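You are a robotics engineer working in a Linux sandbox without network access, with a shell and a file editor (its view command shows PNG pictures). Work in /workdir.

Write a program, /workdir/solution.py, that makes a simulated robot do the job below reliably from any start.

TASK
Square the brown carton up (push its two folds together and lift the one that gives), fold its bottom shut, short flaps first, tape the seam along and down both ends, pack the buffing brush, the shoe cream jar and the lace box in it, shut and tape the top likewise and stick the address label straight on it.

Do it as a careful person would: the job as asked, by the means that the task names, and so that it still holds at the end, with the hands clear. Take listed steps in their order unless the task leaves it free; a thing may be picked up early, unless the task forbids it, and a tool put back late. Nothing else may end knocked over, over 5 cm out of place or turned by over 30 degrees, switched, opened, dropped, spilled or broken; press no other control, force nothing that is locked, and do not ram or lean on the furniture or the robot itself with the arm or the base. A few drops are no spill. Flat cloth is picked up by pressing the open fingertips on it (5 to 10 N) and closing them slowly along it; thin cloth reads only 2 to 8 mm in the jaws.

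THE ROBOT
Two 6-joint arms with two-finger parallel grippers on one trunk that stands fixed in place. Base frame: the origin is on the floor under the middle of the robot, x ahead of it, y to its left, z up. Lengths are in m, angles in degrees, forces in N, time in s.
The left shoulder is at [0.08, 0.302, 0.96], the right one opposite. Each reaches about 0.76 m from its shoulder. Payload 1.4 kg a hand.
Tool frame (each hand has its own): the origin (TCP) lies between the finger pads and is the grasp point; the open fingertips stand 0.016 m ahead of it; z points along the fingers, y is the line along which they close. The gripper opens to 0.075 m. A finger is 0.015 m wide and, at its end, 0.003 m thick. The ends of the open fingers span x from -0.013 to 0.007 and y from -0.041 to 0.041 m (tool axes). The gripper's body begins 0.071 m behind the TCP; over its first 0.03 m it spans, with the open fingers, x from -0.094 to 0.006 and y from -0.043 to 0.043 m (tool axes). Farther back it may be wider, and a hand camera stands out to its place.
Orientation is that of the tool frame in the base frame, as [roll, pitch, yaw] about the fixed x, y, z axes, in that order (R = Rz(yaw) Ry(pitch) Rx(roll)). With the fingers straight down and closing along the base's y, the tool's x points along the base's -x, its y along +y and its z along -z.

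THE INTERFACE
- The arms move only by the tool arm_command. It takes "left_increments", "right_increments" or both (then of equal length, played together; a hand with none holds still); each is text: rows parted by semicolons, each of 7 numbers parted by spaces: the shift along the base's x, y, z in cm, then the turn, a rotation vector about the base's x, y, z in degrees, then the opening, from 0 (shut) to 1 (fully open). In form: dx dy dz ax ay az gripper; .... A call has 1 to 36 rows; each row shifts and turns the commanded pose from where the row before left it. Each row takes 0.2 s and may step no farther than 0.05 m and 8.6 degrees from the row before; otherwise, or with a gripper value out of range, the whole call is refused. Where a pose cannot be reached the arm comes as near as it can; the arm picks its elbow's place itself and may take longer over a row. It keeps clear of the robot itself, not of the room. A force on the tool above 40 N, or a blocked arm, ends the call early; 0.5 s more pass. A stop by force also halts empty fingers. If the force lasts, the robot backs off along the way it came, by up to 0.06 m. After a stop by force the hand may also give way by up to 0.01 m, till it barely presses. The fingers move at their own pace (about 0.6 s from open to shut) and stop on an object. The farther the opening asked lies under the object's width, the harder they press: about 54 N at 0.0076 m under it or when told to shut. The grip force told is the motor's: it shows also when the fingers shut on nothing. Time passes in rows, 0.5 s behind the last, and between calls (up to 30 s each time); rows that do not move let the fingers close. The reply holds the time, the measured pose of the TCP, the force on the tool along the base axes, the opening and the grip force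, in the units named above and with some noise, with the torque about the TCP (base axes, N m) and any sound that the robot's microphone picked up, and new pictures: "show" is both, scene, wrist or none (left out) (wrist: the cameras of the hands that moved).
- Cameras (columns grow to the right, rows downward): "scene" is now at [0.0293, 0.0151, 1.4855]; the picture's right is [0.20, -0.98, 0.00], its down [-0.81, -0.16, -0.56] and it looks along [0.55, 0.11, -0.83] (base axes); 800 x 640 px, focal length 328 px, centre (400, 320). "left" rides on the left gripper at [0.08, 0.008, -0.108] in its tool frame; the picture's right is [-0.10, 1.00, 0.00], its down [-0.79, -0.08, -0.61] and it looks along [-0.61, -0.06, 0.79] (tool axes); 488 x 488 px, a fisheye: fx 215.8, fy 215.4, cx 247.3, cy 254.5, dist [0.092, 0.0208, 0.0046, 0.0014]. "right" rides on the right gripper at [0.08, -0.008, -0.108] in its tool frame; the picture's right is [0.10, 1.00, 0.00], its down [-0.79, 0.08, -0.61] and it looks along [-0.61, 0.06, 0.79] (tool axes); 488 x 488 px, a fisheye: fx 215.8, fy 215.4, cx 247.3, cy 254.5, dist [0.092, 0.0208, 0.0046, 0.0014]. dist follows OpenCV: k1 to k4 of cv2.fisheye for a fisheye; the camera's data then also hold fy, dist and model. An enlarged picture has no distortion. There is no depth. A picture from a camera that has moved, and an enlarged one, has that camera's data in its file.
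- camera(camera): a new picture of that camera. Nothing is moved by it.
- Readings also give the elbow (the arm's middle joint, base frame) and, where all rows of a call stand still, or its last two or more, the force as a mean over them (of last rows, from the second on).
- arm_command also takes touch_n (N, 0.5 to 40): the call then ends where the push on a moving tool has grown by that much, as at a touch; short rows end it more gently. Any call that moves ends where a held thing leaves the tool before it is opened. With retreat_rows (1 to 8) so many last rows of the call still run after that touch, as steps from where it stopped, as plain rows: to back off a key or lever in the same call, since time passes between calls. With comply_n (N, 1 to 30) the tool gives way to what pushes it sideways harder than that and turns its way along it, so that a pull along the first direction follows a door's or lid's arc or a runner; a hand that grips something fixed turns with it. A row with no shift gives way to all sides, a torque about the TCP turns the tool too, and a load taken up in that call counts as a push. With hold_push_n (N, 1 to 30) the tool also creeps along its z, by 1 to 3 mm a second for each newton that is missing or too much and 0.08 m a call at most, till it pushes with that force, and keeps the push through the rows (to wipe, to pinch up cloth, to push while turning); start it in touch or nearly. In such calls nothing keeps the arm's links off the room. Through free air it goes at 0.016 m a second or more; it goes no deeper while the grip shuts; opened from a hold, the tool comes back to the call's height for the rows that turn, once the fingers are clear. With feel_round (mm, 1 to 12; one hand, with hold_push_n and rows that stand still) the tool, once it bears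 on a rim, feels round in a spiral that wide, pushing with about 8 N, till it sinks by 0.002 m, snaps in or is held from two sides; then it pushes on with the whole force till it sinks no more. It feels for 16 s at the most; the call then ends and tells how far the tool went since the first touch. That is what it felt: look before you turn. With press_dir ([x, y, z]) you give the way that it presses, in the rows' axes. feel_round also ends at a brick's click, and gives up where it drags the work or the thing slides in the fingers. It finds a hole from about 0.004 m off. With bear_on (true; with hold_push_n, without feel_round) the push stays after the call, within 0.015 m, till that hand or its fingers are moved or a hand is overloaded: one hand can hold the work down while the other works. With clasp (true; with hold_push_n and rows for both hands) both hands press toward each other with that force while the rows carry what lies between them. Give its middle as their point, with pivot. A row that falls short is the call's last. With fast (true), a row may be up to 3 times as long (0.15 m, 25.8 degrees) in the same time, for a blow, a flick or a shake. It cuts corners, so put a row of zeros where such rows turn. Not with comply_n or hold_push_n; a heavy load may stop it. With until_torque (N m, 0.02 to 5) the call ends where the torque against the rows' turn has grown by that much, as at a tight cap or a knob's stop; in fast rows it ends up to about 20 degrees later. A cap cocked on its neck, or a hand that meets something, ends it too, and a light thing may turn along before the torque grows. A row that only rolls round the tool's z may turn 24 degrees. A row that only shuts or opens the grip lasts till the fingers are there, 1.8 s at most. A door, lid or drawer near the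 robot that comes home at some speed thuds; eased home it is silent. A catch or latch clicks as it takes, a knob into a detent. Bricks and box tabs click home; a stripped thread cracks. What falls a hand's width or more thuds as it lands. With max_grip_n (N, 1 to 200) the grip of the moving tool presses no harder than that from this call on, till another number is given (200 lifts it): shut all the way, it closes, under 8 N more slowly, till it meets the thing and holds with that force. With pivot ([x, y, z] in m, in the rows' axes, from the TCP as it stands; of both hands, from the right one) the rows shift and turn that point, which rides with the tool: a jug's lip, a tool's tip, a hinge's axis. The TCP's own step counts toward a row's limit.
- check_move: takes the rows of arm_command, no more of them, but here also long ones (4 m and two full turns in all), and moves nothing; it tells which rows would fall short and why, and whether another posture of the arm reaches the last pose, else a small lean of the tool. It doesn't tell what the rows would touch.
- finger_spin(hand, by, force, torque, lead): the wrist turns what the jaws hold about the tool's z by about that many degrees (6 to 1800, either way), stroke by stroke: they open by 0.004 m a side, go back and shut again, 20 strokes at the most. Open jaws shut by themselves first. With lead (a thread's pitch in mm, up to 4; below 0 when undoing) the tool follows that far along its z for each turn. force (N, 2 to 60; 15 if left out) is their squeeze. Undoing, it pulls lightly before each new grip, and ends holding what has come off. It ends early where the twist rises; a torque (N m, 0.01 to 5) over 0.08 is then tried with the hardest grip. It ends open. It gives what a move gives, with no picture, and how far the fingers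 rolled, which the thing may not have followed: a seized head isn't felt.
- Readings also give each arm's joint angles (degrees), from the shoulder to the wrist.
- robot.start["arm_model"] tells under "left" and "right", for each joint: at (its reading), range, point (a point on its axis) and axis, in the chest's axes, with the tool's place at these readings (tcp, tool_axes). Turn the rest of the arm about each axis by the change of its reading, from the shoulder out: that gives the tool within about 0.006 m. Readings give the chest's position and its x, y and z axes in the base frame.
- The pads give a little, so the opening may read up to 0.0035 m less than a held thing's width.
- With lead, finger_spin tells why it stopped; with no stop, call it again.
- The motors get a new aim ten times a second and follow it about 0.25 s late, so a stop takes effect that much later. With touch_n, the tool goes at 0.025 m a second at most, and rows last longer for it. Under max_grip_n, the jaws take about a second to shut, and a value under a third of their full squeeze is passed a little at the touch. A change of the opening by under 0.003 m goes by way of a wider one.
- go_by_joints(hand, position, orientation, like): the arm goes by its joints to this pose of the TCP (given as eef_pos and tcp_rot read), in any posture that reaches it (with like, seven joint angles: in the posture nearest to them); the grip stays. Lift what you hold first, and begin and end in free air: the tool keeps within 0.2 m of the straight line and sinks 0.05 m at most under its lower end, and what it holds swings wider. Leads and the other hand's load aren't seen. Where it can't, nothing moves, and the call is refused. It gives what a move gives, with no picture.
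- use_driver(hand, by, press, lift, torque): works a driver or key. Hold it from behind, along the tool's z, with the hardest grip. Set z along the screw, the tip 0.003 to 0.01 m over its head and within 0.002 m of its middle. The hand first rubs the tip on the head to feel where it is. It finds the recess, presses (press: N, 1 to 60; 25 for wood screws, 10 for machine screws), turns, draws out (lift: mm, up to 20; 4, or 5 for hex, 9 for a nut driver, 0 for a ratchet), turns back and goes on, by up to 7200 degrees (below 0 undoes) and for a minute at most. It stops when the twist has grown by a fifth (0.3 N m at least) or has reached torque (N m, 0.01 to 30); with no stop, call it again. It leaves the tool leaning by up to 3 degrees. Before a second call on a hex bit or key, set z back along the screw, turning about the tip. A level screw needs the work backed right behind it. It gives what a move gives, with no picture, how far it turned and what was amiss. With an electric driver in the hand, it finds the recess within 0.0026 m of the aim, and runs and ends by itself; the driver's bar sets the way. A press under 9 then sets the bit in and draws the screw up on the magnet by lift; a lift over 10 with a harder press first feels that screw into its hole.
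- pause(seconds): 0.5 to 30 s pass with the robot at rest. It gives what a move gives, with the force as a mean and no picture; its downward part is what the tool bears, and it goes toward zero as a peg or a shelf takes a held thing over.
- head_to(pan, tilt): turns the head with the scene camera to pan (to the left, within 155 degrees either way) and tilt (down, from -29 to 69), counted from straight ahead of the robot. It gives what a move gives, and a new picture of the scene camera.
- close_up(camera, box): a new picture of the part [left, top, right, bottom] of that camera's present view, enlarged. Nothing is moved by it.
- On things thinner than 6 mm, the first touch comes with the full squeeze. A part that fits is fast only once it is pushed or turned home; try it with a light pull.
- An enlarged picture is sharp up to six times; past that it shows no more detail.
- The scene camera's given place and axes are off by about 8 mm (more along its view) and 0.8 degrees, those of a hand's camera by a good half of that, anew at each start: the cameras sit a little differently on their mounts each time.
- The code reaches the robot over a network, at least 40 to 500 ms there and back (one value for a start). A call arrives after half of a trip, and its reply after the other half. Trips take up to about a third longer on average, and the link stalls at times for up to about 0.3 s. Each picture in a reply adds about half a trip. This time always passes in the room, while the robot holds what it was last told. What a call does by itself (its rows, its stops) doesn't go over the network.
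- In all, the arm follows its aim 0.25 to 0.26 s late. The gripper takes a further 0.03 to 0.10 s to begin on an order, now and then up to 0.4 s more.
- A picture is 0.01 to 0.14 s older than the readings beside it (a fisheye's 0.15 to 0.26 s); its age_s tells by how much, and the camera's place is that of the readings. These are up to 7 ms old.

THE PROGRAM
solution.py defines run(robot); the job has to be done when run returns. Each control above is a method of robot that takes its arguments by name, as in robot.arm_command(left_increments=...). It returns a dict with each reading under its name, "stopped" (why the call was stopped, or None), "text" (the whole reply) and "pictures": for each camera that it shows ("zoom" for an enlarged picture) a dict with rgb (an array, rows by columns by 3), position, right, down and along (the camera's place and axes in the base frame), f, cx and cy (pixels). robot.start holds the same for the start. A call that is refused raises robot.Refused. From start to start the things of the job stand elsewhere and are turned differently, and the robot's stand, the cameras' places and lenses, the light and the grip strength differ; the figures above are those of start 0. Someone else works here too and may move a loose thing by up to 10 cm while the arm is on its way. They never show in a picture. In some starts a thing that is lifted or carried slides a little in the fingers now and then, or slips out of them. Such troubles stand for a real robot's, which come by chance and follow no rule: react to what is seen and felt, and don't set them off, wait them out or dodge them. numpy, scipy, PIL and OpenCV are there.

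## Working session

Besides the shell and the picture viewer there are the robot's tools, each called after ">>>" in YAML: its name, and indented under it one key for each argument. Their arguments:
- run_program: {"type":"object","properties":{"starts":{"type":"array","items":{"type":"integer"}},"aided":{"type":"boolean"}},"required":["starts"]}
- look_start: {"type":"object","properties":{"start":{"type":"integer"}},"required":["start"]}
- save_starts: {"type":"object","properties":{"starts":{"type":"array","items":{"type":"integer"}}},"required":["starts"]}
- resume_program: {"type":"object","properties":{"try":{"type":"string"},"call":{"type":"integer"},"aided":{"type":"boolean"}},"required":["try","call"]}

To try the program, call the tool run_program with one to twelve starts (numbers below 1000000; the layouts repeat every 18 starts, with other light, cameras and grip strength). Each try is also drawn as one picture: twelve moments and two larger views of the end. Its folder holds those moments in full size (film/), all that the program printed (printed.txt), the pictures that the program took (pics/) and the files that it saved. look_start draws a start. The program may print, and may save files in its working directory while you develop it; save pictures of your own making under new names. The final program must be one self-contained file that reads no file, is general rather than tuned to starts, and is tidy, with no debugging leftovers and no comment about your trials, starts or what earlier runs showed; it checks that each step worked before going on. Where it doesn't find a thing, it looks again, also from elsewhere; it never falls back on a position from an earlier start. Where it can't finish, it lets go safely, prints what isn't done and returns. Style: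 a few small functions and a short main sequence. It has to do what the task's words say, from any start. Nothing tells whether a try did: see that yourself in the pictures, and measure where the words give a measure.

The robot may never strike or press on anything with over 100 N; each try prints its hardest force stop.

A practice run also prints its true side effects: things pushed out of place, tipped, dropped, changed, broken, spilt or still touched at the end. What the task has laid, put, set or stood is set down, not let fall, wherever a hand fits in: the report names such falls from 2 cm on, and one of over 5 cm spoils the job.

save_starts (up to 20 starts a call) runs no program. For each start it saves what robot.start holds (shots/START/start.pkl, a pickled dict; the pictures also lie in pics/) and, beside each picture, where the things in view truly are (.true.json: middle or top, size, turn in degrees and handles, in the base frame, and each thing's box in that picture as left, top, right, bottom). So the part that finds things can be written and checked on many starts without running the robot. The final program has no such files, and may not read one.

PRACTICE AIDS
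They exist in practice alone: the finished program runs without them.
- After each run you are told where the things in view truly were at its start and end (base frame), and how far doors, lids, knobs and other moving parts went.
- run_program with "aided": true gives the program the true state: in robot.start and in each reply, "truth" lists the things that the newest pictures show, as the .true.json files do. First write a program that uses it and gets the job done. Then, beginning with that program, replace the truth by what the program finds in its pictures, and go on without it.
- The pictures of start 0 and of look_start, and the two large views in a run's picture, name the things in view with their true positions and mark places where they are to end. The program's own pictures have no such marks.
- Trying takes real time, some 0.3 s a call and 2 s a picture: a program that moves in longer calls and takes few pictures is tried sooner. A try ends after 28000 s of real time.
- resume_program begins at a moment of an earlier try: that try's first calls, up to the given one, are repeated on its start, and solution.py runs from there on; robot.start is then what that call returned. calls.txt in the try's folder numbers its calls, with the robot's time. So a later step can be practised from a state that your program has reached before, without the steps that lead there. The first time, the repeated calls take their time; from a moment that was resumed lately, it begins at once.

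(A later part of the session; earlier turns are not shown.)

>>> run_program:
  starts: [23,100,101,102,103,104,105,106,107,108,109,110]
  aided: true

```text
start 23: the program ran to its end; ended at 1173 s after 678 calls; force stops 0; side effects: none; picture: runs/095_start23/film.png
truly, at the start (base frame, m): brown carton middle [0.505, 0.037, 0.742], turned -103.0 degrees; buffing brush middle [0.428, 0.237, 0.757], turned -156.0 degrees; brown carton inside top [0.462, 0.047, 0.818], turned -103.0 degrees; shoe cream jar middle [0.427, -0.47, 0.76], turned -97.0 degrees; lace box middle [0.468, 0.376, 0.752], turned 17.0 degrees; address label middle [0.579, 0.255, 0.815], turned -95.0 degrees; brown carton back bottom flap middle [0.384, -0.088, 0.751], turned to 0.0 degrees (shut 90.0, open 0.0); brown carton right bottom flap middle [0.38, -0.123, 0.744], turned to -0.0 degrees (shut 90.0, open 0.0); brown carton back wall middle [0.47, -0.109, 0.751], turned to 178.0 degrees (shut 90.0, open 0.0); brown carton front bottom flap middle [0.419, 0.057, 0.742], turned to 0.0 degrees (shut 90.0, open 0.0); brown carton left bottom flap middle [0.431, 0.091, 0.748], turned to 0.0 degrees (shut 90.0, open 0.0); brown carton back top flap middle [0.557, -0.13, 0.751], turned to 0.0 degrees (shut 90.0, open 0.0); brown carton left wall middle [0.513, 0.071, 0.748], turned to 2.0 degrees (shut 90.0, open 0.0); brown carton front top flap middle [0.592, 0.016, 0.742], turned to 0.0 degrees (shut 90.0, open 0.0); brown carton left top flap middle [0.596, 0.051, 0.748], turned to 0.0 degrees (shut 90.0, open 0.0); red tape gun middle [0.609, -0.294, 0.769], turned 2.0 degrees
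truly, at the end (base frame, m): brown carton middle [0.521, -0.047, 0.792], turned -91.0 degrees; lace box middle [0.431, -0.109, 0.759], turned -90.0 degrees; address label middle [0.404, -0.046, 0.845], turned 179.0 degrees; brown carton right wall middle [0.442, -0.158, 0.792], turned to 89.6 degrees (shut 90.0, open 0.0); brown carton right top flap middle [0.443, -0.119, 0.839], turned to 90.0 degrees (shut 90.0, open 0.0); brown carton back top flap middle [0.405, -0.045, 0.843], turned to 90.3 degrees (shut 90.0, open 0.0); brown carton back wall middle [0.367, -0.045, 0.792], turned to 90.4 degrees (shut 90.0, open 0.0); brown carton left wall middle [0.446, 0.066, 0.792], turned to 89.6 degrees (shut 90.0, open 0.0); brown carton front top flap middle [0.483, -0.046, 0.843], turned to 90.3 degrees (shut 90.0, open 0.0); brown carton left top flap middle [0.446, 0.028, 0.838], turned to 92.2 degrees (shut 90.0, open 0.0); label feeder middle [0.605, 0.253, 0.777], turned -95.0 degrees; red tape gun middle [0.614, -0.3, 0.769], turned 1.0 degrees
truly, parts that move: brown carton back bottom flap turns from 90 (shut) to 0 (open) degrees: 0 at the start, -1.5 to 90.4 on the way, 90.1 at the end; brown carton right bottom flap turns from 90 (shut) to 0 (open) degrees: -0 at the start, -0 to 144.8 on the way, 89.7 at the end; brown carton back wall turns from 90 (shut) to 0 (open) degrees: 178 at the start, 45 to 178 on the way, 90.4 at the end; brown carton front bottom flap turns from 90 (shut) to 0 (open) degrees: 0 at the start, -0.7 to 90.5 on the way, 90 at the end; brown carton left bottom flap turns from 90 (shut) to 0 (open) degrees: 0 at the start, 0 to 142.6 on the way, 89.7 at the end; brown carton back top flap turns from 90 (shut) to 0 (open) degrees: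 0 at the start, -0.8 to 90.7 on the way, 90.3 at the end; brown carton left wall turns from 90 (shut) to 0 (open) degrees: 2 at the start, 2 to 135 on the way, 89.6 at the end; brown carton front top flap turns from 90 (shut) to 0 (open) degrees: 0 at the start, -0.9 to 90.5 on the way, 90.3 at the end
DONE

start 100: the program ran to its end; ended at 651 s after 398 calls; force stops 0; side effects: none; picture: runs/095_start100/film.png
truly, at the start (base frame, m): buffing brush middle [0.268, 0.209, 0.757], turned -34.0 degrees; brown carton inside top [0.342, 0.01, 0.818], turned -90.0 degrees; shoe cream jar middle [0.354, -0.534, 0.76], turned 30.0 degrees; lace box middle [0.381, 0.361, 0.752], turned -94.0 degrees; address label middle [0.482, 0.235, 0.815], turned -90.0 degrees; brown carton back bottom flap middle [0.298, -0.14, 0.751], turned to 0.0 degrees (shut 90.0, open 0.0); brown carton back wall middle [0.387, -0.14, 0.751], turned to 178.0 degrees (shut 90.0, open 0.0); brown carton front bottom flap middle [0.298, 0.01, 0.742], turned to 0.0 degrees (shut 90.0, open 0.0); brown carton left bottom flap middle [0.302, 0.045, 0.748], turned to 0.0 degrees (shut 90.0, open 0.0); brown carton back top flap middle [0.476, -0.14, 0.751], turned to 0.0 degrees (shut 90.0, open 0.0); brown carton left wall middle [0.387, 0.045, 0.748], turned to 2.0 degrees (shut 90.0, open 0.0); brown carton front top flap middle [0.476, 0.01, 0.742], turned to 0.0 degrees (shut 90.0, open 0.0); brown carton left top flap middle [0.472, 0.045, 0.748], turned to 0.0 degrees (shut 90.0, open 0.0); label feeder middle [0.508, 0.235, 0.777], turned -90.0 degrees; red tape gun middle [0.411, -0.351, 0.769], turned 10.0 degrees; leaflet middle [0.746, -0.095, 0.873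], turned -90.0 degrees
truly, at the end (base frame, m): brown carton middle [0.468, -0.212, 0.866], turned -30.0 degrees; buffing brush middle [0.265, 0.388, 0.757], turned -93.0 degrees; brown carton inside top [0.506, -0.146, 0.911], turned -30.0 degrees; shoe cream jar middle [0.354, -0.534, 0.76], turned 30.0 degrees; lace box middle [0.381, 0.361, 0.752], turned -94.0 degrees; address label middle [0.482, 0.235, 0.815], turned -90.0 degrees; brown carton front bottom flap middle [0.487, -0.179, 0.917], turned to 90.2 degrees (shut 90.0, open 0.0); brown carton left bottom flap middle [0.443, -0.11, 0.913], turned to 90.0 degrees (shut 90.0, open 0.0); brown carton left wall middle [0.41, -0.091, 0.866], turned to 88.9 degrees (shut 90.0, open 0.0); brown carton front top flap middle [0.468, -0.212, 0.778], turned to 1.0 degrees (shut 90.0, open 0.0); label feeder middle [0.508, 0.235, 0.777], turned -90.0 degrees; brown carton right bottom flap middle [0.571, -0.182, 0.912], turned to 91.3 degrees (shut 90.0, open 0.0); brown carton back bottom flap middle [0.527, -0.113, 0.917], turned to 90.3 degrees (shut 90.0, open 0.0); brown carton left top flap middle [0.41, -0.091, 0.782], turned to 1.0 degrees (shut 90.0, open 0.0); red tape gun middle [0.496, -0.477, 0.769], turned -105.0 degrees; brown carton right wall middle [0.604, -0.202, 0.866], turned to 88.9 degrees (shut 90.0, open 0.0)
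truly, parts that move: brown carton back bottom flap turns from 90 (shut) to 0 (open) degrees: 0 at the start, -1.5 to 90.4 on the way, 90.3 at the end; brown carton back wall turns from 90 (shut) to 0 (open) degrees: 178 at the start, 45 to 178 on the way, 91.1 at the end; brown carton front bottom flap turns from 90 (shut) to 0 (open) degrees: 0 at the start, -2 to 90.4 on the way, 90.2 at the end; brown carton left bottom flap turns from 90 (shut) to 0 (open) degrees: 0 at the start, 0 to 141.7 on the way, 90 at the end; brown carton back top flap turns from 90 (shut) to 0 (open) degrees: 0 at the start, -6.4 to 1.3 on the way, 0.1 at the end; brown carton left wall turns from 90 (shut) to 0 (open) degrees: 2 at the start, 2 to 135 on the way, 88.9 at the end; brown carton front top flap turns from 90 (shut) to 0 (open) degrees: 0 at the start, 0 to 1.9 on the way, 1 at the end; brown carton left top flap turns from 90 (shut) to 0 (open) degrees: 0 at the start, 0 to 1.3 on the way, 1 at the end
Trouble: the right arm cannot reach so far.
Trouble: the right arm cannot reach so far.
Trouble: the right arm cannot reach so far.
Trouble: the right arm cannot reach so far.
GAVE UP 13 turn it straight

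start 101: the program ran to its end; ended at 1165 s after 672 calls; force stops 0; side effects: none; picture: runs/095_start101/film.png
truly, at the start (base frame, m): buffing brush middle [0.362, 0.168, 0.757], turned -159.0 degrees; brown carton inside top [0.342, 0.01, 0.818], turned -90.0 degrees; shoe cream jar middle [0.352, -0.515, 0.76], turned 86.0 degrees; lace box middle [0.29, 0.372, 0.752], turned 67.0 degrees; address label middle [0.482, 0.235, 0.815], turned -90.0 degrees; brown carton back bottom flap middle [0.298, -0.14, 0.751], turned to 0.0 degrees (shut 90.0, open 0.0); brown carton back wall middle [0.387, -0.14, 0.751], turned to 178.0 degrees (shut 90.0, open 0.0); brown carton front bottom flap middle [0.298, 0.01, 0.742], turned to 0.0 degrees (shut 90.0, open 0.0); brown carton left bottom flap middle [0.302, 0.045, 0.748], turned to 0.0 degrees (shut 90.0, open 0.0); brown carton back top flap middle [0.476, -0.14, 0.751], turned to 0.0 degrees (shut 90.0, open 0.0); brown carton left wall middle [0.387, 0.045, 0.748], turned to 2.0 degrees (shut 90.0, open 0.0); brown carton front top flap middle [0.476, 0.01, 0.742], turned to 0.0 degrees (shut 90.0, open 0.0); brown carton left top flap middle [0.472, 0.045, 0.748], turned to 0.0 degrees (shut 90.0, open 0.0); red tape gun middle [0.411, -0.351, 0.769], turned 10.0 degrees; label feeder middle [0.508, 0.235, 0.777], turned -90.0 degrees; leaflet middle [0.746, -0.095, 0.873], turned -90.0 degrees
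truly, at the end (base frame, m): brown carton middle [0.442, -0.052, 0.792], turned -93.0 degrees; lace box middle [0.35, -0.106, 0.759], turned -91.0 degrees; address label middle [0.327, -0.047, 0.846], turned 177.0 degrees; red tape gun middle [0.413, -0.354, 0.769], turned 10.0 degrees; brown carton right wall middle [0.36, -0.16, 0.792], turned to 90.0 degrees (shut 90.0, open 0.0); brown carton right top flap middle [0.362, -0.121, 0.838], turned to 92.1 degrees (shut 90.0, open 0.0); label feeder middle [0.508, 0.235, 0.777], turned -90.0 degrees; brown carton back top flap middle [0.327, -0.046, 0.843], turned to 90.4 degrees (shut 90.0, open 0.0); brown carton front top flap middle [0.404, -0.05, 0.843], turned to 90.4 degrees (shut 90.0, open 0.0); brown carton left wall middle [0.372, 0.064, 0.792], turned to 90.0 degrees (shut 90.0, open 0.0); brown carton back wall middle [0.289, -0.044, 0.792], turned to 90.0 degrees (shut 90.0, open 0.0); brown carton left top flap middle [0.37, 0.026, 0.838], turned to 92.1 degrees (shut 90.0, open 0.0)
truly, parts that move: brown carton back bottom flap turns from 90 (shut) to 0 (open) degrees: 0 at the start, -0.7 to 90.6 on the way, 90.2 at the end; brown carton back wall turns from 90 (shut) to 0 (open) degrees: 178 at the start, 45 to 178 on the way, 90 at the end; brown carton front bottom flap turns from 90 (shut) to 0 (open) degrees: 0 at the start, -1 to 90.6 on the way, 90 at the end; brown carton left bottom flap turns from 90 (shut) to 0 (open) degrees: 0 at the start, 0 to 139.7 on the way, 89.7 at the end; brown carton back top flap turns from 90 (shut) to 0 (open) degrees: 0 at the start, -4.5 to 90.8 on the way, 90.4 at the end; brown carton left wall turns from 90 (shut) to 0 (open) degrees: 2 at the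 start, 2 to 135 on the way, 90 at the end; brown carton front top flap turns from 90 (shut) to 0 (open) degrees: 0 at the start, 0 to 90.7 on the way, 90.4 at the end; brown carton left top flap turns from 90 (shut) to 0 (open) degrees: 0 at the start, -1.5 to 149.3 on the way, 92.1 at the end
DONE

start 102: the program ran to its end; ended at 1521 s after 707 calls; force stops 0; side effects: none; picture: runs/095_start102/film.png
truly, at the start (base frame, m): buffing brush middle [0.393, 0.254, 0.757], turned 100.0 degrees; brown carton inside top [0.342, 0.06, 0.818], turned -90.0 degrees; shoe cream jar middle [0.425, -0.432, 0.76], turned 83.0 degrees; lace box middle [0.283, 0.348, 0.752], turned 100.0 degrees; address label middle [0.482, 0.285, 0.815], turned -90.0 degrees; brown carton back bottom flap middle [0.298, -0.09, 0.751], turned to 0.0 degrees (shut 90.0, open 0.0); brown carton back wall middle [0.387, -0.09, 0.751], turned to 178.0 degrees (shut 90.0, open 0.0); brown carton front bottom flap middle [0.298, 0.06, 0.742], turned to 0.0 degrees (shut 90.0, open 0.0); brown carton left bottom flap middle [0.302, 0.095, 0.748], turned to 0.0 degrees (shut 90.0, open 0.0); brown carton left wall middle [0.387, 0.095, 0.748], turned to 2.0 degrees (shut 90.0, open 0.0); label feeder middle [0.508, 0.285, 0.777], turned -90.0 degrees; brown carton back top flap middle [0.476, -0.09, 0.751], turned to 0.0 degrees (shut 90.0, open 0.0); brown carton left top flap middle [0.472, 0.095, 0.748], turned to 0.0 degrees (shut 90.0, open 0.0); brown carton front top flap middle [0.476, 0.06, 0.742], turned to 0.0 degrees (shut 90.0, open 0.0); red tape gun middle [0.411, -0.301, 0.769], turned 10.0 degrees
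truly, at the end (base frame, m): brown carton middle [0.447, -0.047, 0.792], turned -93.0 degrees; lace box middle [0.355, -0.101, 0.759], turned 88.0 degrees; address label middle [0.329, -0.042, 0.846], turned 178.0 degrees; red tape gun middle [0.414, -0.3, 0.769], turned 10.0 degrees; brown carton right wall middle [0.365, -0.155, 0.792], turned to 89.6 degrees (shut 90.0, open 0.0); brown carton right top flap middle [0.366, -0.117, 0.839], turned to 90.0 degrees (shut 90.0, open 0.0); label feeder middle [0.508, 0.285, 0.777], turned -90.0 degrees; brown carton back top flap middle [0.332, -0.042, 0.843], turned to 90.1 degrees (shut 90.0, open 0.0); brown carton front top flap middle [0.409, -0.045, 0.843], turned to 90.3 degrees (shut 90.0, open 0.0); brown carton left wall middle [0.376, 0.068, 0.792], turned to 89.6 degrees (shut 90.0, open 0.0); brown carton left top flap middle [0.374, 0.03, 0.838], turned to 91.2 degrees (shut 90.0, open 0.0); brown carton back wall middle [0.294, -0.04, 0.792], turned to 90.4 degrees (shut 90.0, open 0.0)
truly, parts that move: brown carton back bottom flap turns from 90 (shut) to 0 (open) degrees: 0 at the start, -1.5 to 90.3 on the way, 90 at the end; brown carton back wall turns from 90 (shut) to 0 (open) degrees: 178 at the start, 45 to 178 on the way, 90.4 at the end; brown carton front bottom flap turns from 90 (shut) to 0 (open) degrees: 0 at the start, -1.1 to 90.4 on the way, 90 at the end; brown carton left bottom flap turns from 90 (shut) to 0 (open) degrees: 0 at the start, 0 to 143.3 on the way, 89.7 at the end; brown carton left wall turns from 90 (shut) to 0 (open) degrees: 2 at the start, 2 to 135 on the way, 89.6 at the end; brown carton back top flap turns from 90 (shut) to 0 (open) degrees: 0 at the start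, -1.5 to 90.6 on the way, 90.1 at the end; brown carton left top flap turns from 90 (shut) to 0 (open) degrees: 0 at the start, -0.7 to 150.6 on the way, 91.2 at the end; brown carton front top flap turns from 90 (shut) to 0 (open) degrees: 0 at the start, 0 to 90.5 on the way, 90.3 at the end
Trouble: the buffing brush is out of reach.
DONE

start 103: the program ran to its end; ended at 1185 s after 675 calls; force stops 0; side effects: none; picture: runs/095_start103/film.png
truly, at the start (base frame, m): brown carton middle [0.394, -0.026, 0.742], turned -93.0 degrees; buffing brush middle [0.346, 0.162, 0.757], turned 52.0 degrees; brown carton inside top [0.35, -0.024, 0.818], turned -93.0 degrees; shoe cream jar middle [0.3, -0.527, 0.76], turned -60.0 degrees; lace box middle [0.329, 0.315, 0.752], turned 134.0 degrees; address label middle [0.496, 0.193, 0.815], turned -94.0 degrees; brown carton back bottom flap middle [0.298, -0.172, 0.751], turned to 0.0 degrees (shut 90.0, open 0.0); brown carton back wall middle [0.387, -0.176, 0.751], turned to 178.0 degrees (shut 90.0, open 0.0); label feeder middle [0.522, 0.191, 0.777], turned -94.0 degrees; brown carton front bottom flap middle [0.306, -0.022, 0.742], turned to 0.0 degrees (shut 90.0, open 0.0); brown carton left bottom flap middle [0.311, 0.013, 0.748], turned to 0.0 degrees (shut 90.0, open 0.0); brown carton back top flap middle [0.475, -0.181, 0.751], turned to 0.0 degrees (shut 90.0, open 0.0); brown carton left wall middle [0.396, 0.009, 0.748], turned to 2.0 degrees (shut 90.0, open 0.0); brown carton front top flap middle [0.483, -0.031, 0.742], turned to 0.0 degrees (shut 90.0, open 0.0); brown carton left top flap middle [0.481, 0.004, 0.748], turned to 0.0 degrees (shut 90.0, open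 0.0); red tape gun middle [0.443, -0.365, 0.769], turned 15.0 degrees
truly, at the end (base frame, m): brown carton middle [0.45, -0.05, 0.792], turned -92.0 degrees; lace box middle [0.359, -0.108, 0.759], turned -92.0 degrees; address label middle [0.332, -0.048, 0.845], turned 179.0 degrees; brown carton right wall middle [0.37, -0.16, 0.792], turned to 89.5 degrees (shut 90.0, open 0.0); brown carton right top flap middle [0.371, -0.122, 0.839], turned to 90.0 degrees (shut 90.0, open 0.0); red tape gun middle [0.445, -0.368, 0.769], turned 14.0 degrees; brown carton back top flap middle [0.335, -0.048, 0.843], turned to 90.2 degrees (shut 90.0, open 0.0); label feeder middle [0.522, 0.191, 0.777], turned -94.0 degrees; brown carton front top flap middle [0.412, -0.049, 0.843], turned to 90.3 degrees (shut 90.0, open 0.0); brown carton left wall middle [0.376, 0.063, 0.792], turned to 89.5 degrees (shut 90.0, open 0.0); brown carton back wall middle [0.296, -0.047, 0.792], turned to 90.5 degrees (shut 90.0, open 0.0); brown carton left top flap middle [0.376, 0.025, 0.838], turned to 91.4 degrees (shut 90.0, open 0.0)
truly, parts that move: brown carton back bottom flap turns from 90 (shut) to 0 (open) degrees: 0 at the start, -1.5 to 90.3 on the way, 90.1 at the end; brown carton back wall turns from 90 (shut) to 0 (open) degrees: 178 at the start, 45 to 178 on the way, 90.5 at the end; brown carton front bottom flap turns from 90 (shut) to 0 (open) degrees: 0 at the start, -1.1 to 90.4 on the way, 90 at the end; brown carton left bottom flap turns from 90 (shut) to 0 (open) degrees: 0 at the start, 0 to 144.6 on the way, 89.7 at the end; brown carton back top flap turns from 90 (shut) to 0 (open) degrees: 0 at the start, -6.9 to 90.5 on the way, 90.2 at the end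; brown carton left wall turns from 90 (shut) to 0 (open) degrees: 2 at the start, 2 to 135 on the way, 89.5 at the end; brown carton front top flap turns from 90 (shut) to 0 (open) degrees: 0 at the start, -0.1 to 90.4 on the way, 90.3 at the end; brown carton left top flap turns from 90 (shut) to 0 (open) degrees: 0 at the start, -1.1 to 150.8 on the way, 91.4 at the end
DONE

start 104: the program ran to its end; ended at 1205 s after 700 calls; force stops 0; side effects: none; picture: runs/095_start104/film.png
truly, at the start (base frame, m): buffing brush middle [0.392, 0.166, 0.757], turned -3.0 degrees; brown carton inside top [0.372, -0.023, 0.818], turned -85.0 degrees; shoe cream jar middle [0.402, -0.534, 0.76], turned -166.0 degrees; lace box middle [0.396, 0.291, 0.752], turned 132.0 degrees; address label middle [0.518, 0.237, 0.815], turned -98.0 degrees; brown carton back bottom flap middle [0.341, -0.176, 0.751], turned to 0.0 degrees (shut 90.0, open 0.0); brown carton back wall middle [0.429, -0.169, 0.751], turned to 178.0 degrees (shut 90.0, open 0.0); brown carton front bottom flap middle [0.328, -0.027, 0.742], turned to 0.0 degrees (shut 90.0, open 0.0); brown carton left bottom flap middle [0.329, 0.009, 0.748], turned to 0.0 degrees (shut 90.0, open 0.0); brown carton left wall middle [0.413, 0.016, 0.748], turned to 2.0 degrees (shut 90.0, open 0.0); brown carton back top flap middle [0.518, -0.161, 0.751], turned to 0.0 degrees (shut 90.0, open 0.0); brown carton front top flap middle [0.505, -0.012, 0.742], turned to 0.0 degrees (shut 90.0, open 0.0); brown carton left top flap middle [0.498, 0.023, 0.748], turned to 0.0 degrees (shut 90.0, open 0.0); label feeder middle [0.543, 0.233, 0.777], turned -98.0 degrees; red tape gun middle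 [0.556, -0.381, 0.769], turned 8.0 degrees
truly, at the end (base frame, m): brown carton middle [0.476, -0.056, 0.792], turned -94.0 degrees; lace box middle [0.383, -0.108, 0.759], turned 86.0 degrees; address label middle [0.363, -0.046, 0.845], turned 176.0 degrees; brown carton right wall middle [0.392, -0.163, 0.792], turned to 89.6 degrees (shut 90.0, open 0.0); brown carton right top flap middle [0.394, -0.125, 0.839], turned to 90.0 degrees (shut 90.0, open 0.0); label feeder middle [0.543, 0.233, 0.777], turned -98.0 degrees; brown carton back top flap middle [0.361, -0.049, 0.843], turned to 90.2 degrees (shut 90.0, open 0.0); brown carton left wall middle [0.407, 0.06, 0.792], turned to 89.6 degrees (shut 90.0, open 0.0); brown carton left top flap middle [0.404, 0.022, 0.839], turned to 90.7 degrees (shut 90.0, open 0.0); brown carton back wall middle [0.323, -0.047, 0.792], turned to 90.4 degrees (shut 90.0, open 0.0); brown carton front top flap middle [0.438, -0.054, 0.843], turned to 90.3 degrees (shut 90.0, open 0.0); red tape gun middle [0.559, -0.38, 0.769], turned 8.0 degrees
truly, parts that move: brown carton back bottom flap turns from 90 (shut) to 0 (open) degrees: 0 at the start, -1.5 to 90.4 on the way, 90.1 at the end; brown carton back wall turns from 90 (shut) to 0 (open) degrees: 178 at the start, 45 to 178 on the way, 90.4 at the end; brown carton front bottom flap turns from 90 (shut) to 0 (open) degrees: 0 at the start, -1 to 90.4 on the way, 90 at the end; brown carton left bottom flap turns from 90 (shut) to 0 (open) degrees: 0 at the start, 0 to 142.5 on the way, 89.7 at the end; brown carton left wall turns from 90 (shut) to 0 (open) degrees: 2 at the start, 2 to 135 on the way, 89.6 at the end; brown carton back top flap turns from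 90 (shut) to 0 (open) degrees: 0 at the start, -2.5 to 90.5 on the way, 90.2 at the end; brown carton front top flap turns from 90 (shut) to 0 (open) degrees: 0 at the start, -0.5 to 90.5 on the way, 90.3 at the end; brown carton left top flap turns from 90 (shut) to 0 (open) degrees: 0 at the start, -1.5 to 149.7 on the way, 90.7 at the end
DONE

start 105: the program ran to its end; ended at 1216 s after 684 calls; force stops 0; side effects: none; picture: runs/095_start105/film.png
truly, at the start (base frame, m): brown carton middle [0.463, 0.07, 0.742], turned -26.0 degrees; buffing brush middle [0.447, 0.332, 0.757], turned 1.0 degrees; brown carton inside top [0.444, 0.03, 0.818], turned -26.0 degrees; shoe cream jar middle [0.499, -0.302, 0.76], turned 28.0 degrees; lace box middle [0.495, 0.421, 0.752], turned -110.0 degrees; address label middle [0.639, 0.336, 0.815], turned -112.0 degrees; brown carton left bottom flap middle [0.395, 0.009, 0.748], turned to 0.0 degrees (shut 90.0, open 0.0); brown carton front bottom flap middle [0.425, -0.01, 0.742], turned to 0.0 degrees (shut 90.0, open 0.0); red tape gun middle [0.5, -0.176, 0.769], turned 4.0 degrees; brown carton left wall middle [0.431, 0.085, 0.748], turned to 2.0 degrees (shut 90.0, open 0.0); brown carton left top flap middle [0.468, 0.162, 0.748], turned to 0.0 degrees (shut 90.0, open 0.0); brown carton back bottom flap middle [0.56, -0.075, 0.751], turned to 0.0 degrees (shut 90.0, open 0.0); brown carton front top flap middle [0.502, 0.15, 0.742], turned to 0.0 degrees (shut 90.0, open 0.0); brown carton back wall middle [0.598, 0.005, 0.751], turned to 178.0 degrees (shut 90.0, open 0.0); brown carton back top flap middle [0.637, 0.086, 0.751], turned to 0.0 degrees (shut 90.0, open 0.0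); label feeder middle [0.663, 0.326, 0.777], turned -112.0 degrees
truly, at the end (base frame, m): brown carton middle [0.474, 0.06, 0.792], turned -89.0 degrees; lace box middle [0.39, -0.002, 0.759], turned 89.0 degrees; address label middle [0.357, 0.059, 0.845], turned -179.0 degrees; brown carton left top flap middle [0.397, 0.133, 0.837], turned to 92.8 degrees (shut 90.0, open 0.0); brown carton left wall middle [0.396, 0.171, 0.792], turned to 89.6 degrees (shut 90.0, open 0.0); brown carton back top flap middle [0.359, 0.058, 0.843], turned to 90.2 degrees (shut 90.0, open 0.0); brown carton front top flap middle [0.436, 0.06, 0.843], turned to 90.2 degrees (shut 90.0, open 0.0); brown carton back wall middle [0.321, 0.058, 0.792], turned to 90.4 degrees (shut 90.0, open 0.0); red tape gun middle [0.498, -0.178, 0.769], turned 3.0 degrees; brown carton right wall middle [0.399, -0.053, 0.792], turned to 89.6 degrees (shut 90.0, open 0.0); brown carton right top flap middle [0.398, -0.014, 0.839], turned to 89.9 degrees (shut 90.0, open 0.0); label feeder middle [0.663, 0.326, 0.777], turned -112.0 degrees
truly, parts that move: brown carton left bottom flap turns from 90 (shut) to 0 (open) degrees: 0 at the start, 0 to 146.7 on the way, 89.7 at the end; brown carton front bottom flap turns from 90 (shut) to 0 (open) degrees: 0 at the start, -1 to 90.4 on the way, 90 at the end; brown carton left wall turns from 90 (shut) to 0 (open) degrees: 2 at the start, 2 to 135 on the way, 89.6 at the end; brown carton left top flap turns from 90 (shut) to 0 (open) degrees: 0 at the start, 0 to 153 on the way, 92.8 at the end; brown carton back bottom flap turns from 90 (shut) to 0 (open) degrees: 0 at the start, -1.5 to 90.3 on the way, 90.1 at the end; brown carton front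 top flap turns from 90 (shut) to 0 (open) degrees: 0 at the start, -0.1 to 90.4 on the way, 90.2 at the end; brown carton back wall turns from 90 (shut) to 0 (open) degrees: 178 at the start, 45 to 178 on the way, 90.4 at the end; brown carton back top flap turns from 90 (shut) to 0 (open) degrees: 0 at the start, -1.2 to 90.7 on the way, 90.2 at the end
DONE

start 106: the program ran to its end; ended at 1196 s after 662 calls; force stops 0; side effects: none; picture: runs/095_start106/film.png
truly, at the start (base frame, m): brown carton middle [0.477, 0.005, 0.742], turned -89.0 degrees; buffing brush middle [0.403, 0.205, 0.757], turned -44.0 degrees; brown carton inside top [0.432, 0.004, 0.818], turned -89.0 degrees; shoe cream jar middle [0.326, -0.48, 0.76], turned -180.0 degrees; lace box middle [0.409, 0.343, 0.752], turned -25.0 degrees; address label middle [0.574, 0.214, 0.815], turned -77.0 degrees; brown carton back bottom flap middle [0.391, -0.147, 0.751], turned to 0.0 degrees (shut 90.0, open 0.0); brown carton front bottom flap middle [0.388, 0.003, 0.742], turned to 0.0 degrees (shut 90.0, open 0.0); brown carton left bottom flap middle [0.391, 0.038, 0.748], turned to 0.0 degrees (shut 90.0, open 0.0); brown carton back wall middle [0.48, -0.145, 0.751], turned to 178.0 degrees (shut 90.0, open 0.0); brown carton left wall middle [0.476, 0.04, 0.748], turned to 2.0 degrees (shut 90.0, open 0.0); label feeder middle [0.599, 0.22, 0.777], turned -77.0 degrees; brown carton back top flap middle [0.568, -0.144, 0.751], turned to 0.0 degrees (shut 90.0, open 0.0); red tape gun middle [0.439, -0.327, 0.769], turned 10.0 degrees; brown carton front top flap middle [0.566, 0.006, 0.742], turned to 0.0 degrees (shut 90.0, open 0.0); brown carton left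 top flap middle [0.561, 0.041, 0.748], turned to 0.0 degrees (shut 90.0, open 0.0)
truly, at the end (base frame, m): brown carton middle [0.437, -0.053, 0.792], turned -95.0 degrees; lace box middle [0.347, -0.11, 0.759], turned -94.0 degrees; address label middle [0.325, -0.043, 0.845], turned 176.0 degrees; brown carton right wall middle [0.351, -0.159, 0.792], turned to 89.6 degrees (shut 90.0, open 0.0); brown carton right top flap middle [0.354, -0.121, 0.839], turned to 90.0 degrees (shut 90.0, open 0.0); red tape gun middle [0.442, -0.33, 0.769], turned 9.0 degrees; brown carton back top flap middle [0.322, -0.045, 0.843], turned to 90.2 degrees (shut 90.0, open 0.0); brown carton front top flap middle [0.399, -0.05, 0.843], turned to 90.3 degrees (shut 90.0, open 0.0); brown carton left wall middle [0.369, 0.064, 0.792], turned to 89.6 degrees (shut 90.0, open 0.0); brown carton back wall middle [0.284, -0.042, 0.792], turned to 90.4 degrees (shut 90.0, open 0.0); brown carton left top flap middle [0.367, 0.026, 0.839], turned to 90.6 degrees (shut 90.0, open 0.0); brown carton back bottom flap middle [0.322, -0.045, 0.742], turned to 90.0 degrees (shut 90.0, open 0.0); brown carton front bottom flap middle [0.399, -0.05, 0.742], turned to 90.0 degrees (shut 90.0, open 0.0); label feeder middle [0.599, 0.22, 0.777], turned -77.0 degrees
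truly, parts that move: brown carton back bottom flap turns from 90 (shut) to 0 (open) degrees: 0 at the start, -1.5 to 90.4 on the way, 90 at the end; brown carton front bottom flap turns from 90 (shut) to 0 (open) degrees: 0 at the start, -0.5 to 90.5 on the way, 90 at the end; brown carton left bottom flap turns from 90 (shut) to 0 (open) degrees: 0 at the start, 0 to 142.5 on the way, 89.7 at the end; brown carton back wall turns from 90 (shut) to 0 (open) degrees: 178 at the start, 45 to 178 on the way, 90.4 at the end; brown carton left wall turns from 90 (shut) to 0 (open) degrees: 2 at the start, 2 to 135 on the way, 89.6 at the end; brown carton back top flap turns from 90 (shut) to 0 (open) degrees: 0 at the start, -1.5 to 90.5 on the way, 90.2 at the end; brown carton front top flap turns from 90 (shut) to 0 (open) degrees: 0 at the start, -0.7 to 90.5 on the way, 90.3 at the end; brown carton left top flap turns from 90 (shut) to 0 (open) degrees: 0 at the start, 0 to 149.3 on the way, 90.6 at the end
DONE

start 107: the program ran to its end; ended at 1219 s after 697 calls; force stops 0; side effects: none; picture: runs/095_start107/film.png
truly, at the start (base frame, m): brown carton middle [0.386, 0.05, 0.742], turned -85.0 degrees; buffing brush middle [0.378, 0.246, 0.757], turned -26.0 degrees; brown carton inside top [0.342, 0.046, 0.818], turned -85.0 degrees; shoe cream jar middle [0.493, -0.418, 0.76], turned -149.0 degrees; lace box middle [0.432, 0.375, 0.752], turned 83.0 degrees; address label middle [0.54, 0.295, 0.815], turned -59.0 degrees; brown carton back bottom flap middle [0.312, -0.108, 0.751], turned to 0.0 degrees (shut 90.0, open 0.0); brown carton front bottom flap middle [0.298, 0.042, 0.742], turned to 0.0 degrees (shut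 90.0, open 0.0); brown carton back wall middle [0.4, -0.099, 0.751], turned to 178.0 degrees (shut 90.0, open 0.0); brown carton left bottom flap middle [0.298, 0.077, 0.748], turned to 0.0 degrees (shut 90.0, open 0.0); brown carton left wall middle [0.383, 0.085, 0.748], turned to 2.0 degrees (shut 90.0, open 0.0); brown carton back top flap middle [0.489, -0.091, 0.751], turned to 0.0 degrees (shut 90.0, open 0.0); brown carton front top flap middle [0.475, 0.059, 0.742], turned to 0.0 degrees (shut 90.0, open 0.0); brown carton left top flap middle [0.467, 0.093, 0.748], turned to 0.0 degrees (shut 90.0, open 0.0); red tape gun middle [0.428, -0.276, 0.769], turned 9.0 degrees
truly, at the end (base frame, m): brown carton middle [0.446, -0.042, 0.792], turned -93.0 degrees; lace box middle [0.356, -0.093, 0.759], turned -92.0 degrees; address label middle [0.333, -0.034, 0.845], turned 174.0 degrees; red tape gun middle [0.429, -0.279, 0.769], turned 8.0 degrees; brown carton right wall middle [0.363, -0.149, 0.792], turned to 89.7 degrees (shut 90.0, open 0.0); brown carton right top flap middle [0.365, -0.111, 0.837], turned to 93.7 degrees (shut 90.0, open 0.0); brown carton back top flap middle [0.331, -0.036, 0.843], turned to 90.5 degrees (shut 90.0, open 0.0); brown carton left wall middle [0.376, 0.074, 0.792], turned to 89.7 degrees (shut 90.0, open 0.0); brown carton front top flap middle [0.408, -0.04, 0.843], turned to 90.6 degrees (shut 90.0, open 0.0); brown carton left top flap middle [0.374, 0.036, 0.836], turned to 94.1 degrees (shut 90.0, open 0.0); label feeder middle [0.562, 0.309, 0.777], turned -59.0 degrees; brown carton back wall middle [0.293, -0.034, 0.792], turned to 90.3 degrees (shut 90.0, open 0.0)
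truly, parts that move: brown carton back bottom flap turns from 90 (shut) to 0 (open) degrees: 0 at the start, -1.5 to 90.5 on the way, 90.2 at the end; brown carton front bottom flap turns from 90 (shut) to 0 (open) degrees: 0 at the start, -1.1 to 90.6 on the way, 90 at the end; brown carton back wall turns from 90 (shut) to 0 (open) degrees: 178 at the start, 45 to 178 on the way, 90.3 at the end; brown carton left bottom flap turns from 90 (shut) to 0 (open) degrees: 0 at the start, 0 to 140.3 on the way, 89.7 at the end; brown carton left wall turns from 90 (shut) to 0 (open) degrees: 2 at the start, 2 to 135 on the way, 89.7 at the end; brown carton back top flap turns from 90 (shut) to 0 (open) degrees: 0 at the start, -1.5 to 90.9 on the way, 90.5 at the end; brown carton front top flap turns from 90 (shut) to 0 (open) degrees: 0 at the start, -0.1 to 90.8 on the way, 90.6 at the end; brown carton left top flap turns from 90 (shut) to 0 (open) degrees: 0 at the start, -1.5 to 150.9 on the way, 94.1 at the end
DONE

start 108: the program ran to its end; ended at 1268 s after 688 calls; force stops 0; side effects: none; picture: runs/095_start108/film.png
truly, at the start (base frame, m): brown carton middle [0.473, 0.092, 0.742], turned -110.0 degrees; buffing brush middle [0.44, 0.364, 0.757], turned -118.0 degrees; brown carton inside top [0.431, 0.107, 0.818], turned -110.0 degrees; shoe cream jar middle [0.56, -0.323, 0.76], turned 17.0 degrees; lace box middle [0.391, 0.545, 0.752], turned 120.0 degrees; address label middle [0.59, 0.417, 0.815], turned -76.0 degrees; brown carton back bottom flap middle [0.339, -0.019, 0.751], turned to 0.0 degrees (shut 90.0, open 0.0); brown carton right bottom flap middle [0.331, -0.053, 0.744], turned to -0.0 degrees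 (shut 90.0, open 0.0); brown carton back wall middle [0.422, -0.049, 0.751], turned to 178.0 degrees (shut 90.0, open 0.0); brown carton front bottom flap middle [0.39, 0.122, 0.742], turned to 0.0 degrees (shut 90.0, open 0.0); brown carton left bottom flap middle [0.405, 0.154, 0.748], turned to 0.0 degrees (shut 90.0, open 0.0); brown carton back top flap middle [0.506, -0.079, 0.751], turned to 0.0 degrees (shut 90.0, open 0.0); brown carton left wall middle [0.485, 0.125, 0.748], turned to 2.0 degrees (shut 90.0, open 0.0); brown carton front top flap middle [0.557, 0.062, 0.742], turned to 0.0 degrees (shut 90.0, open 0.0); brown carton left top flap middle [0.565, 0.096, 0.748], turned to 0.0 degrees (shut 90.0, open 0.0); red tape gun middle [0.54, -0.18, 0.769], turned 12.0 degrees
truly, at the end (base frame, m): brown carton middle [0.479, 0.057, 0.792], turned -90.0 degrees; lace box middle [0.389, -0.001, 0.759], turned 89.0 degrees; address label middle [0.358, 0.057, 0.845], turned 178.0 degrees; brown carton left top flap middle [0.402, 0.131, 0.838], turned to 91.8 degrees (shut 90.0, open 0.0); brown carton left wall middle [0.402, 0.169, 0.792], turned to 89.6 degrees (shut 90.0, open 0.0); brown carton back top flap middle [0.363, 0.057, 0.843], turned to 90.2 degrees (shut 90.0, open 0.0); brown carton back wall middle [0.325, 0.057, 0.792], turned to 90.4 degrees (shut 90.0, open 0.0); brown carton front top flap middle [0.441, 0.057, 0.843], turned to 90.3 degrees (shut 90.0, open 0.0); brown carton right wall middle [0.402, -0.055, 0.792], turned to 89.6 degrees (shut 90.0, open 0.0); brown carton right top flap middle [0.402, -0.017, 0.839], turned to 90.0 degrees (shut 90.0, open 0.0); red tape gun middle [0.533, -0.18, 0.769], turned 13.0 degrees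; label feeder middle [0.615, 0.424, 0.777], turned -76.0 degrees
truly, parts that move: brown carton back bottom flap turns from 90 (shut) to 0 (open) degrees: 0 at the start, -1.5 to 90.3 on the way, 90.1 at the end; brown carton right bottom flap turns from 90 (shut) to 0 (open) degrees: -0 at the start, -0 to 149.3 on the way, 89.7 at the end; brown carton back wall turns from 90 (shut) to 0 (open) degrees: 178 at the start, 47.1 to 178 on the way, 90.4 at the end; brown carton front bottom flap turns from 90 (shut) to 0 (open) degrees: 0 at the start, -1.4 to 90.5 on the way, 90 at the end; brown carton left bottom flap turns from 90 (shut) to 0 (open) degrees: 0 at the start, 0 to 143.3 on the way, 89.7 at the end; brown carton back top flap turns from 90 (shut) to 0 (open) degrees: 0 at the start, -1.8 to 90.5 on the way, 90.2 at the end; brown carton left wall turns from 90 (shut) to 0 (open) degrees: 2 at the start, 2 to 132.9 on the way, 89.6 at the end; brown carton front top flap turns from 90 (shut) to 0 (open) degrees: 0 at the start, 0 to 90.5 on the way, 90.3 at the end
DONE

start 109: the program ran to its end; ended at 1308 s after 702 calls; force stops 0; side effects: none; picture: runs/095_start109/film.png
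truly, at the start (base frame, m): brown carton middle [0.401, -0.001, 0.742], turned -66.0 degrees; buffing brush middle [0.368, 0.178, 0.757], turned 0.0 degrees; brown carton inside top [0.36, -0.02, 0.818], turned -66.0 degrees; shoe cream jar middle [0.507, -0.47, 0.76], turned 24.0 degrees; lace box middle [0.339, 0.3, 0.752], turned -146.0 degrees; address label middle [0.502, 0.29, 0.815], turned -75.0 degrees; brown carton front bottom flap middle [0.32, -0.038, 0.742], turned to 0.0 degrees (shut 90.0, open 0.0); brown carton back bottom flap middle [0.382, -0.174, 0.751], turned to 0.0 degrees (shut 90.0, open 0.0); brown carton left bottom flap middle [0.309, -0.004, 0.748], turned to 0.0 degrees (shut 90.0, open 0.0); brown carton back wall middle [0.463, -0.138, 0.751], turned to 178.0 degrees (shut 90.0, open 0.0); brown carton left wall middle [0.387, 0.031, 0.748], turned to 2.0 degrees (shut 90.0, open 0.0); brown carton left top flap middle [0.464, 0.066, 0.748], turned to 0.0 degrees (shut 90.0, open 0.0); label feeder middle [0.527, 0.297, 0.777], turned -75.0 degrees; brown carton front top flap middle [0.482, 0.035, 0.742], turned to 0.0 degrees (shut 90.0, open 0.0); brown carton back top flap middle [0.544, -0.101, 0.751], turned to 0.0 degrees (shut 90.0, open 0.0); red tape gun middle [0.445, -0.332, 0.769], turned -1.0 degrees
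truly, at the end (base frame, m): brown carton middle [0.445, -0.055, 0.792], turned -92.0 degrees; lace box middle [0.355, -0.113, 0.759], turned 87.0 degrees; address label middle [0.33, -0.051, 0.845], turned 179.0 degrees; brown carton right top flap middle [0.366, -0.127, 0.839], turned to 89.9 degrees (shut 90.0, open 0.0); brown carton right wall middle [0.365, -0.165, 0.792], turned to 89.5 degrees (shut 90.0, open 0.0); red tape gun middle [0.447, -0.334, 0.769], turned -1.0 degrees; label feeder middle [0.527, 0.297, 0.777], turned -75.0 degrees; brown carton back top flap middle [0.33, -0.052, 0.843], turned to 90.1 degrees (shut 90.0, open 0.0); brown carton front top flap middle [0.407, -0.054, 0.843], turned to 90.3 degrees (shut 90.0, open 0.0); brown carton left wall middle [0.372, 0.059, 0.792], turned to 89.5 degrees (shut 90.0, open 0.0); brown carton back wall middle [0.292, -0.051, 0.792], turned to 90.5 degrees (shut 90.0, open 0.0); brown carton left top flap middle [0.371, 0.021, 0.839], turned to 90.3 degrees (shut 90.0, open 0.0); brown carton back bottom flap middle [0.33, -0.052, 0.742], turned to 90.0 degrees (shut 90.0, open 0.0); brown carton front bottom flap middle [0.407, -0.054, 0.742], turned to 90.0 degrees (shut 90.0, open 0.0); brown carton left bottom flap middle [0.371, 0.021, 0.745], turned to 89.7 degrees (shut 90.0, open 0.0)
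truly, parts that move: brown carton front bottom flap turns from 90 (shut) to 0 (open) degrees: 0 at the start, -1 to 90.4 on the way, 90 at the end; brown carton back bottom flap turns from 90 (shut) to 0 (open) degrees: 0 at the start, -1.5 to 90.3 on the way, 90 at the end; brown carton left bottom flap turns from 90 (shut) to 0 (open) degrees: 0 at the start, 0 to 144.1 on the way, 89.7 at the end; brown carton back wall turns from 90 (shut) to 0 (open) degrees: 178 at the start, 45 to 178 on the way, 90.5 at the end; brown carton left wall turns from 90 (shut) to 0 (open) degrees: 2 at the start, 2 to 135 on the way, 89.5 at the end; brown carton left top flap turns from 90 (shut) to 0 (open) degrees: 0 at the start, 0 to 149.1 on the way, 90.3 at the end; brown carton front top flap turns from 90 (shut) to 0 (open) degrees: 0 at the start, -0.5 to 90.5 on the way, 90.3 at the end; brown carton back top flap turns from 90 (shut) to 0 (open) degrees: 0 at the start, -1.2 to 90.6 on the way, 90.1 at the end
DONE

start 110: the program ran to its end; ended at 1365 s after 664 calls; force stops 0; side effects: none; picture: runs/095_start110/film.png
truly, at the start (base frame, m): buffing brush middle [0.327, 0.315, 0.757], turned -153.0 degrees; brown carton inside top [0.392, 0.11, 0.818], turned -90.0 degrees; shoe cream jar middle [0.339, -0.413, 0.76], turned -11.0 degrees; lace box middle [0.327, 0.425, 0.752], turned -134.0 degrees; address label middle [0.532, 0.335, 0.815], turned -90.0 degrees; brown carton back bottom flap middle [0.348, -0.04, 0.751], turned to 0.0 degrees (shut 90.0, open 0.0); brown carton front bottom flap middle [0.348, 0.11, 0.742], turned to 0.0 degrees (shut 90.0, open 0.0); brown carton back wall middle [0.437, -0.04, 0.751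], turned to 178.0 degrees (shut 90.0, open 0.0); brown carton left bottom flap middle [0.352, 0.145, 0.748], turned to 0.0 degrees (shut 90.0, open 0.0); brown carton left wall middle [0.437, 0.145, 0.748], turned to 2.0 degrees (shut 90.0, open 0.0); brown carton back top flap middle [0.526, -0.04, 0.751], turned to 0.0 degrees (shut 90.0, open 0.0); brown carton front top flap middle [0.526, 0.11, 0.742], turned to 0.0 degrees (shut 90.0, open 0.0); brown carton left top flap middle [0.522, 0.145, 0.748], turned to 0.0 degrees (shut 90.0, open 0.0); red tape gun middle [0.461, -0.251, 0.769], turned 10.0 degrees; label feeder middle [0.558, 0.335, 0.777], turned -90.0 degrees
truly, at the end (base frame, m): brown carton middle [0.443, -0.018, 0.792], turned -93.0 degrees; lace box middle [0.352, -0.072, 0.759], turned 85.0 degrees; address label middle [0.331, -0.013, 0.845], turned 177.0 degrees; brown carton right wall middle [0.361, -0.126, 0.792], turned to 89.5 degrees (shut 90.0, open 0.0); brown carton right top flap middle [0.363, -0.088, 0.839], turned to 90.0 degrees (shut 90.0, open 0.0); brown carton left wall middle [0.372, 0.097, 0.792], turned to 89.5 degrees (shut 90.0, open 0.0); red tape gun middle [0.468, -0.253, 0.769], turned 9.0 degrees; brown carton left top flap middle [0.37, 0.059, 0.838], turned to 91.8 degrees (shut 90.0, open 0.0); label feeder middle [0.558, 0.335, 0.777], turned -90.0 degrees; brown carton back top flap middle [0.328, -0.013, 0.843], turned to 90.2 degrees (shut 90.0, open 0.0); brown carton front top flap middle [0.405, -0.016, 0.843], turned to 90.3 degrees (shut 90.0, open 0.0); brown carton back wall middle [0.29, -0.011, 0.792], turned to 90.5 degrees (shut 90.0, open 0.0)
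truly, parts that move: brown carton back bottom flap turns from 90 (shut) to 0 (open) degrees: 0 at the start, -1.5 to 90.3 on the way, 90.1 at the end; brown carton front bottom flap turns from 90 (shut) to 0 (open) degrees: 0 at the start, -0.8 to 90.4 on the way, 90 at the end; brown carton back wall turns from 90 (shut) to 0 (open) degrees: 178 at the start, 45 to 178 on the way, 90.5 at the end; brown carton left bottom flap turns from 90 (shut) to 0 (open) degrees: 0 at the start, 0 to 145.4 on the way, 89.7 at the end; brown carton left wall turns from 90 (shut) to 0 (open) degrees: 2 at the start, 2 to 135 on the way, 89.5 at the end; brown carton back top flap turns from 90 (shut) to 0 (open) degrees: 0 at the start, -1.2 to 90.6 on the way, 90.2 at the end; brown carton front top flap turns from 90 (shut) to 0 (open) degrees: 0 at the start, -0.3 to 90.5 on the way, 90.3 at the end; brown carton left top flap turns from 90 (shut) to 0 (open) degrees: 0 at the start, 0 to 151.5 on the way, 91.8 at the end
DONE
```

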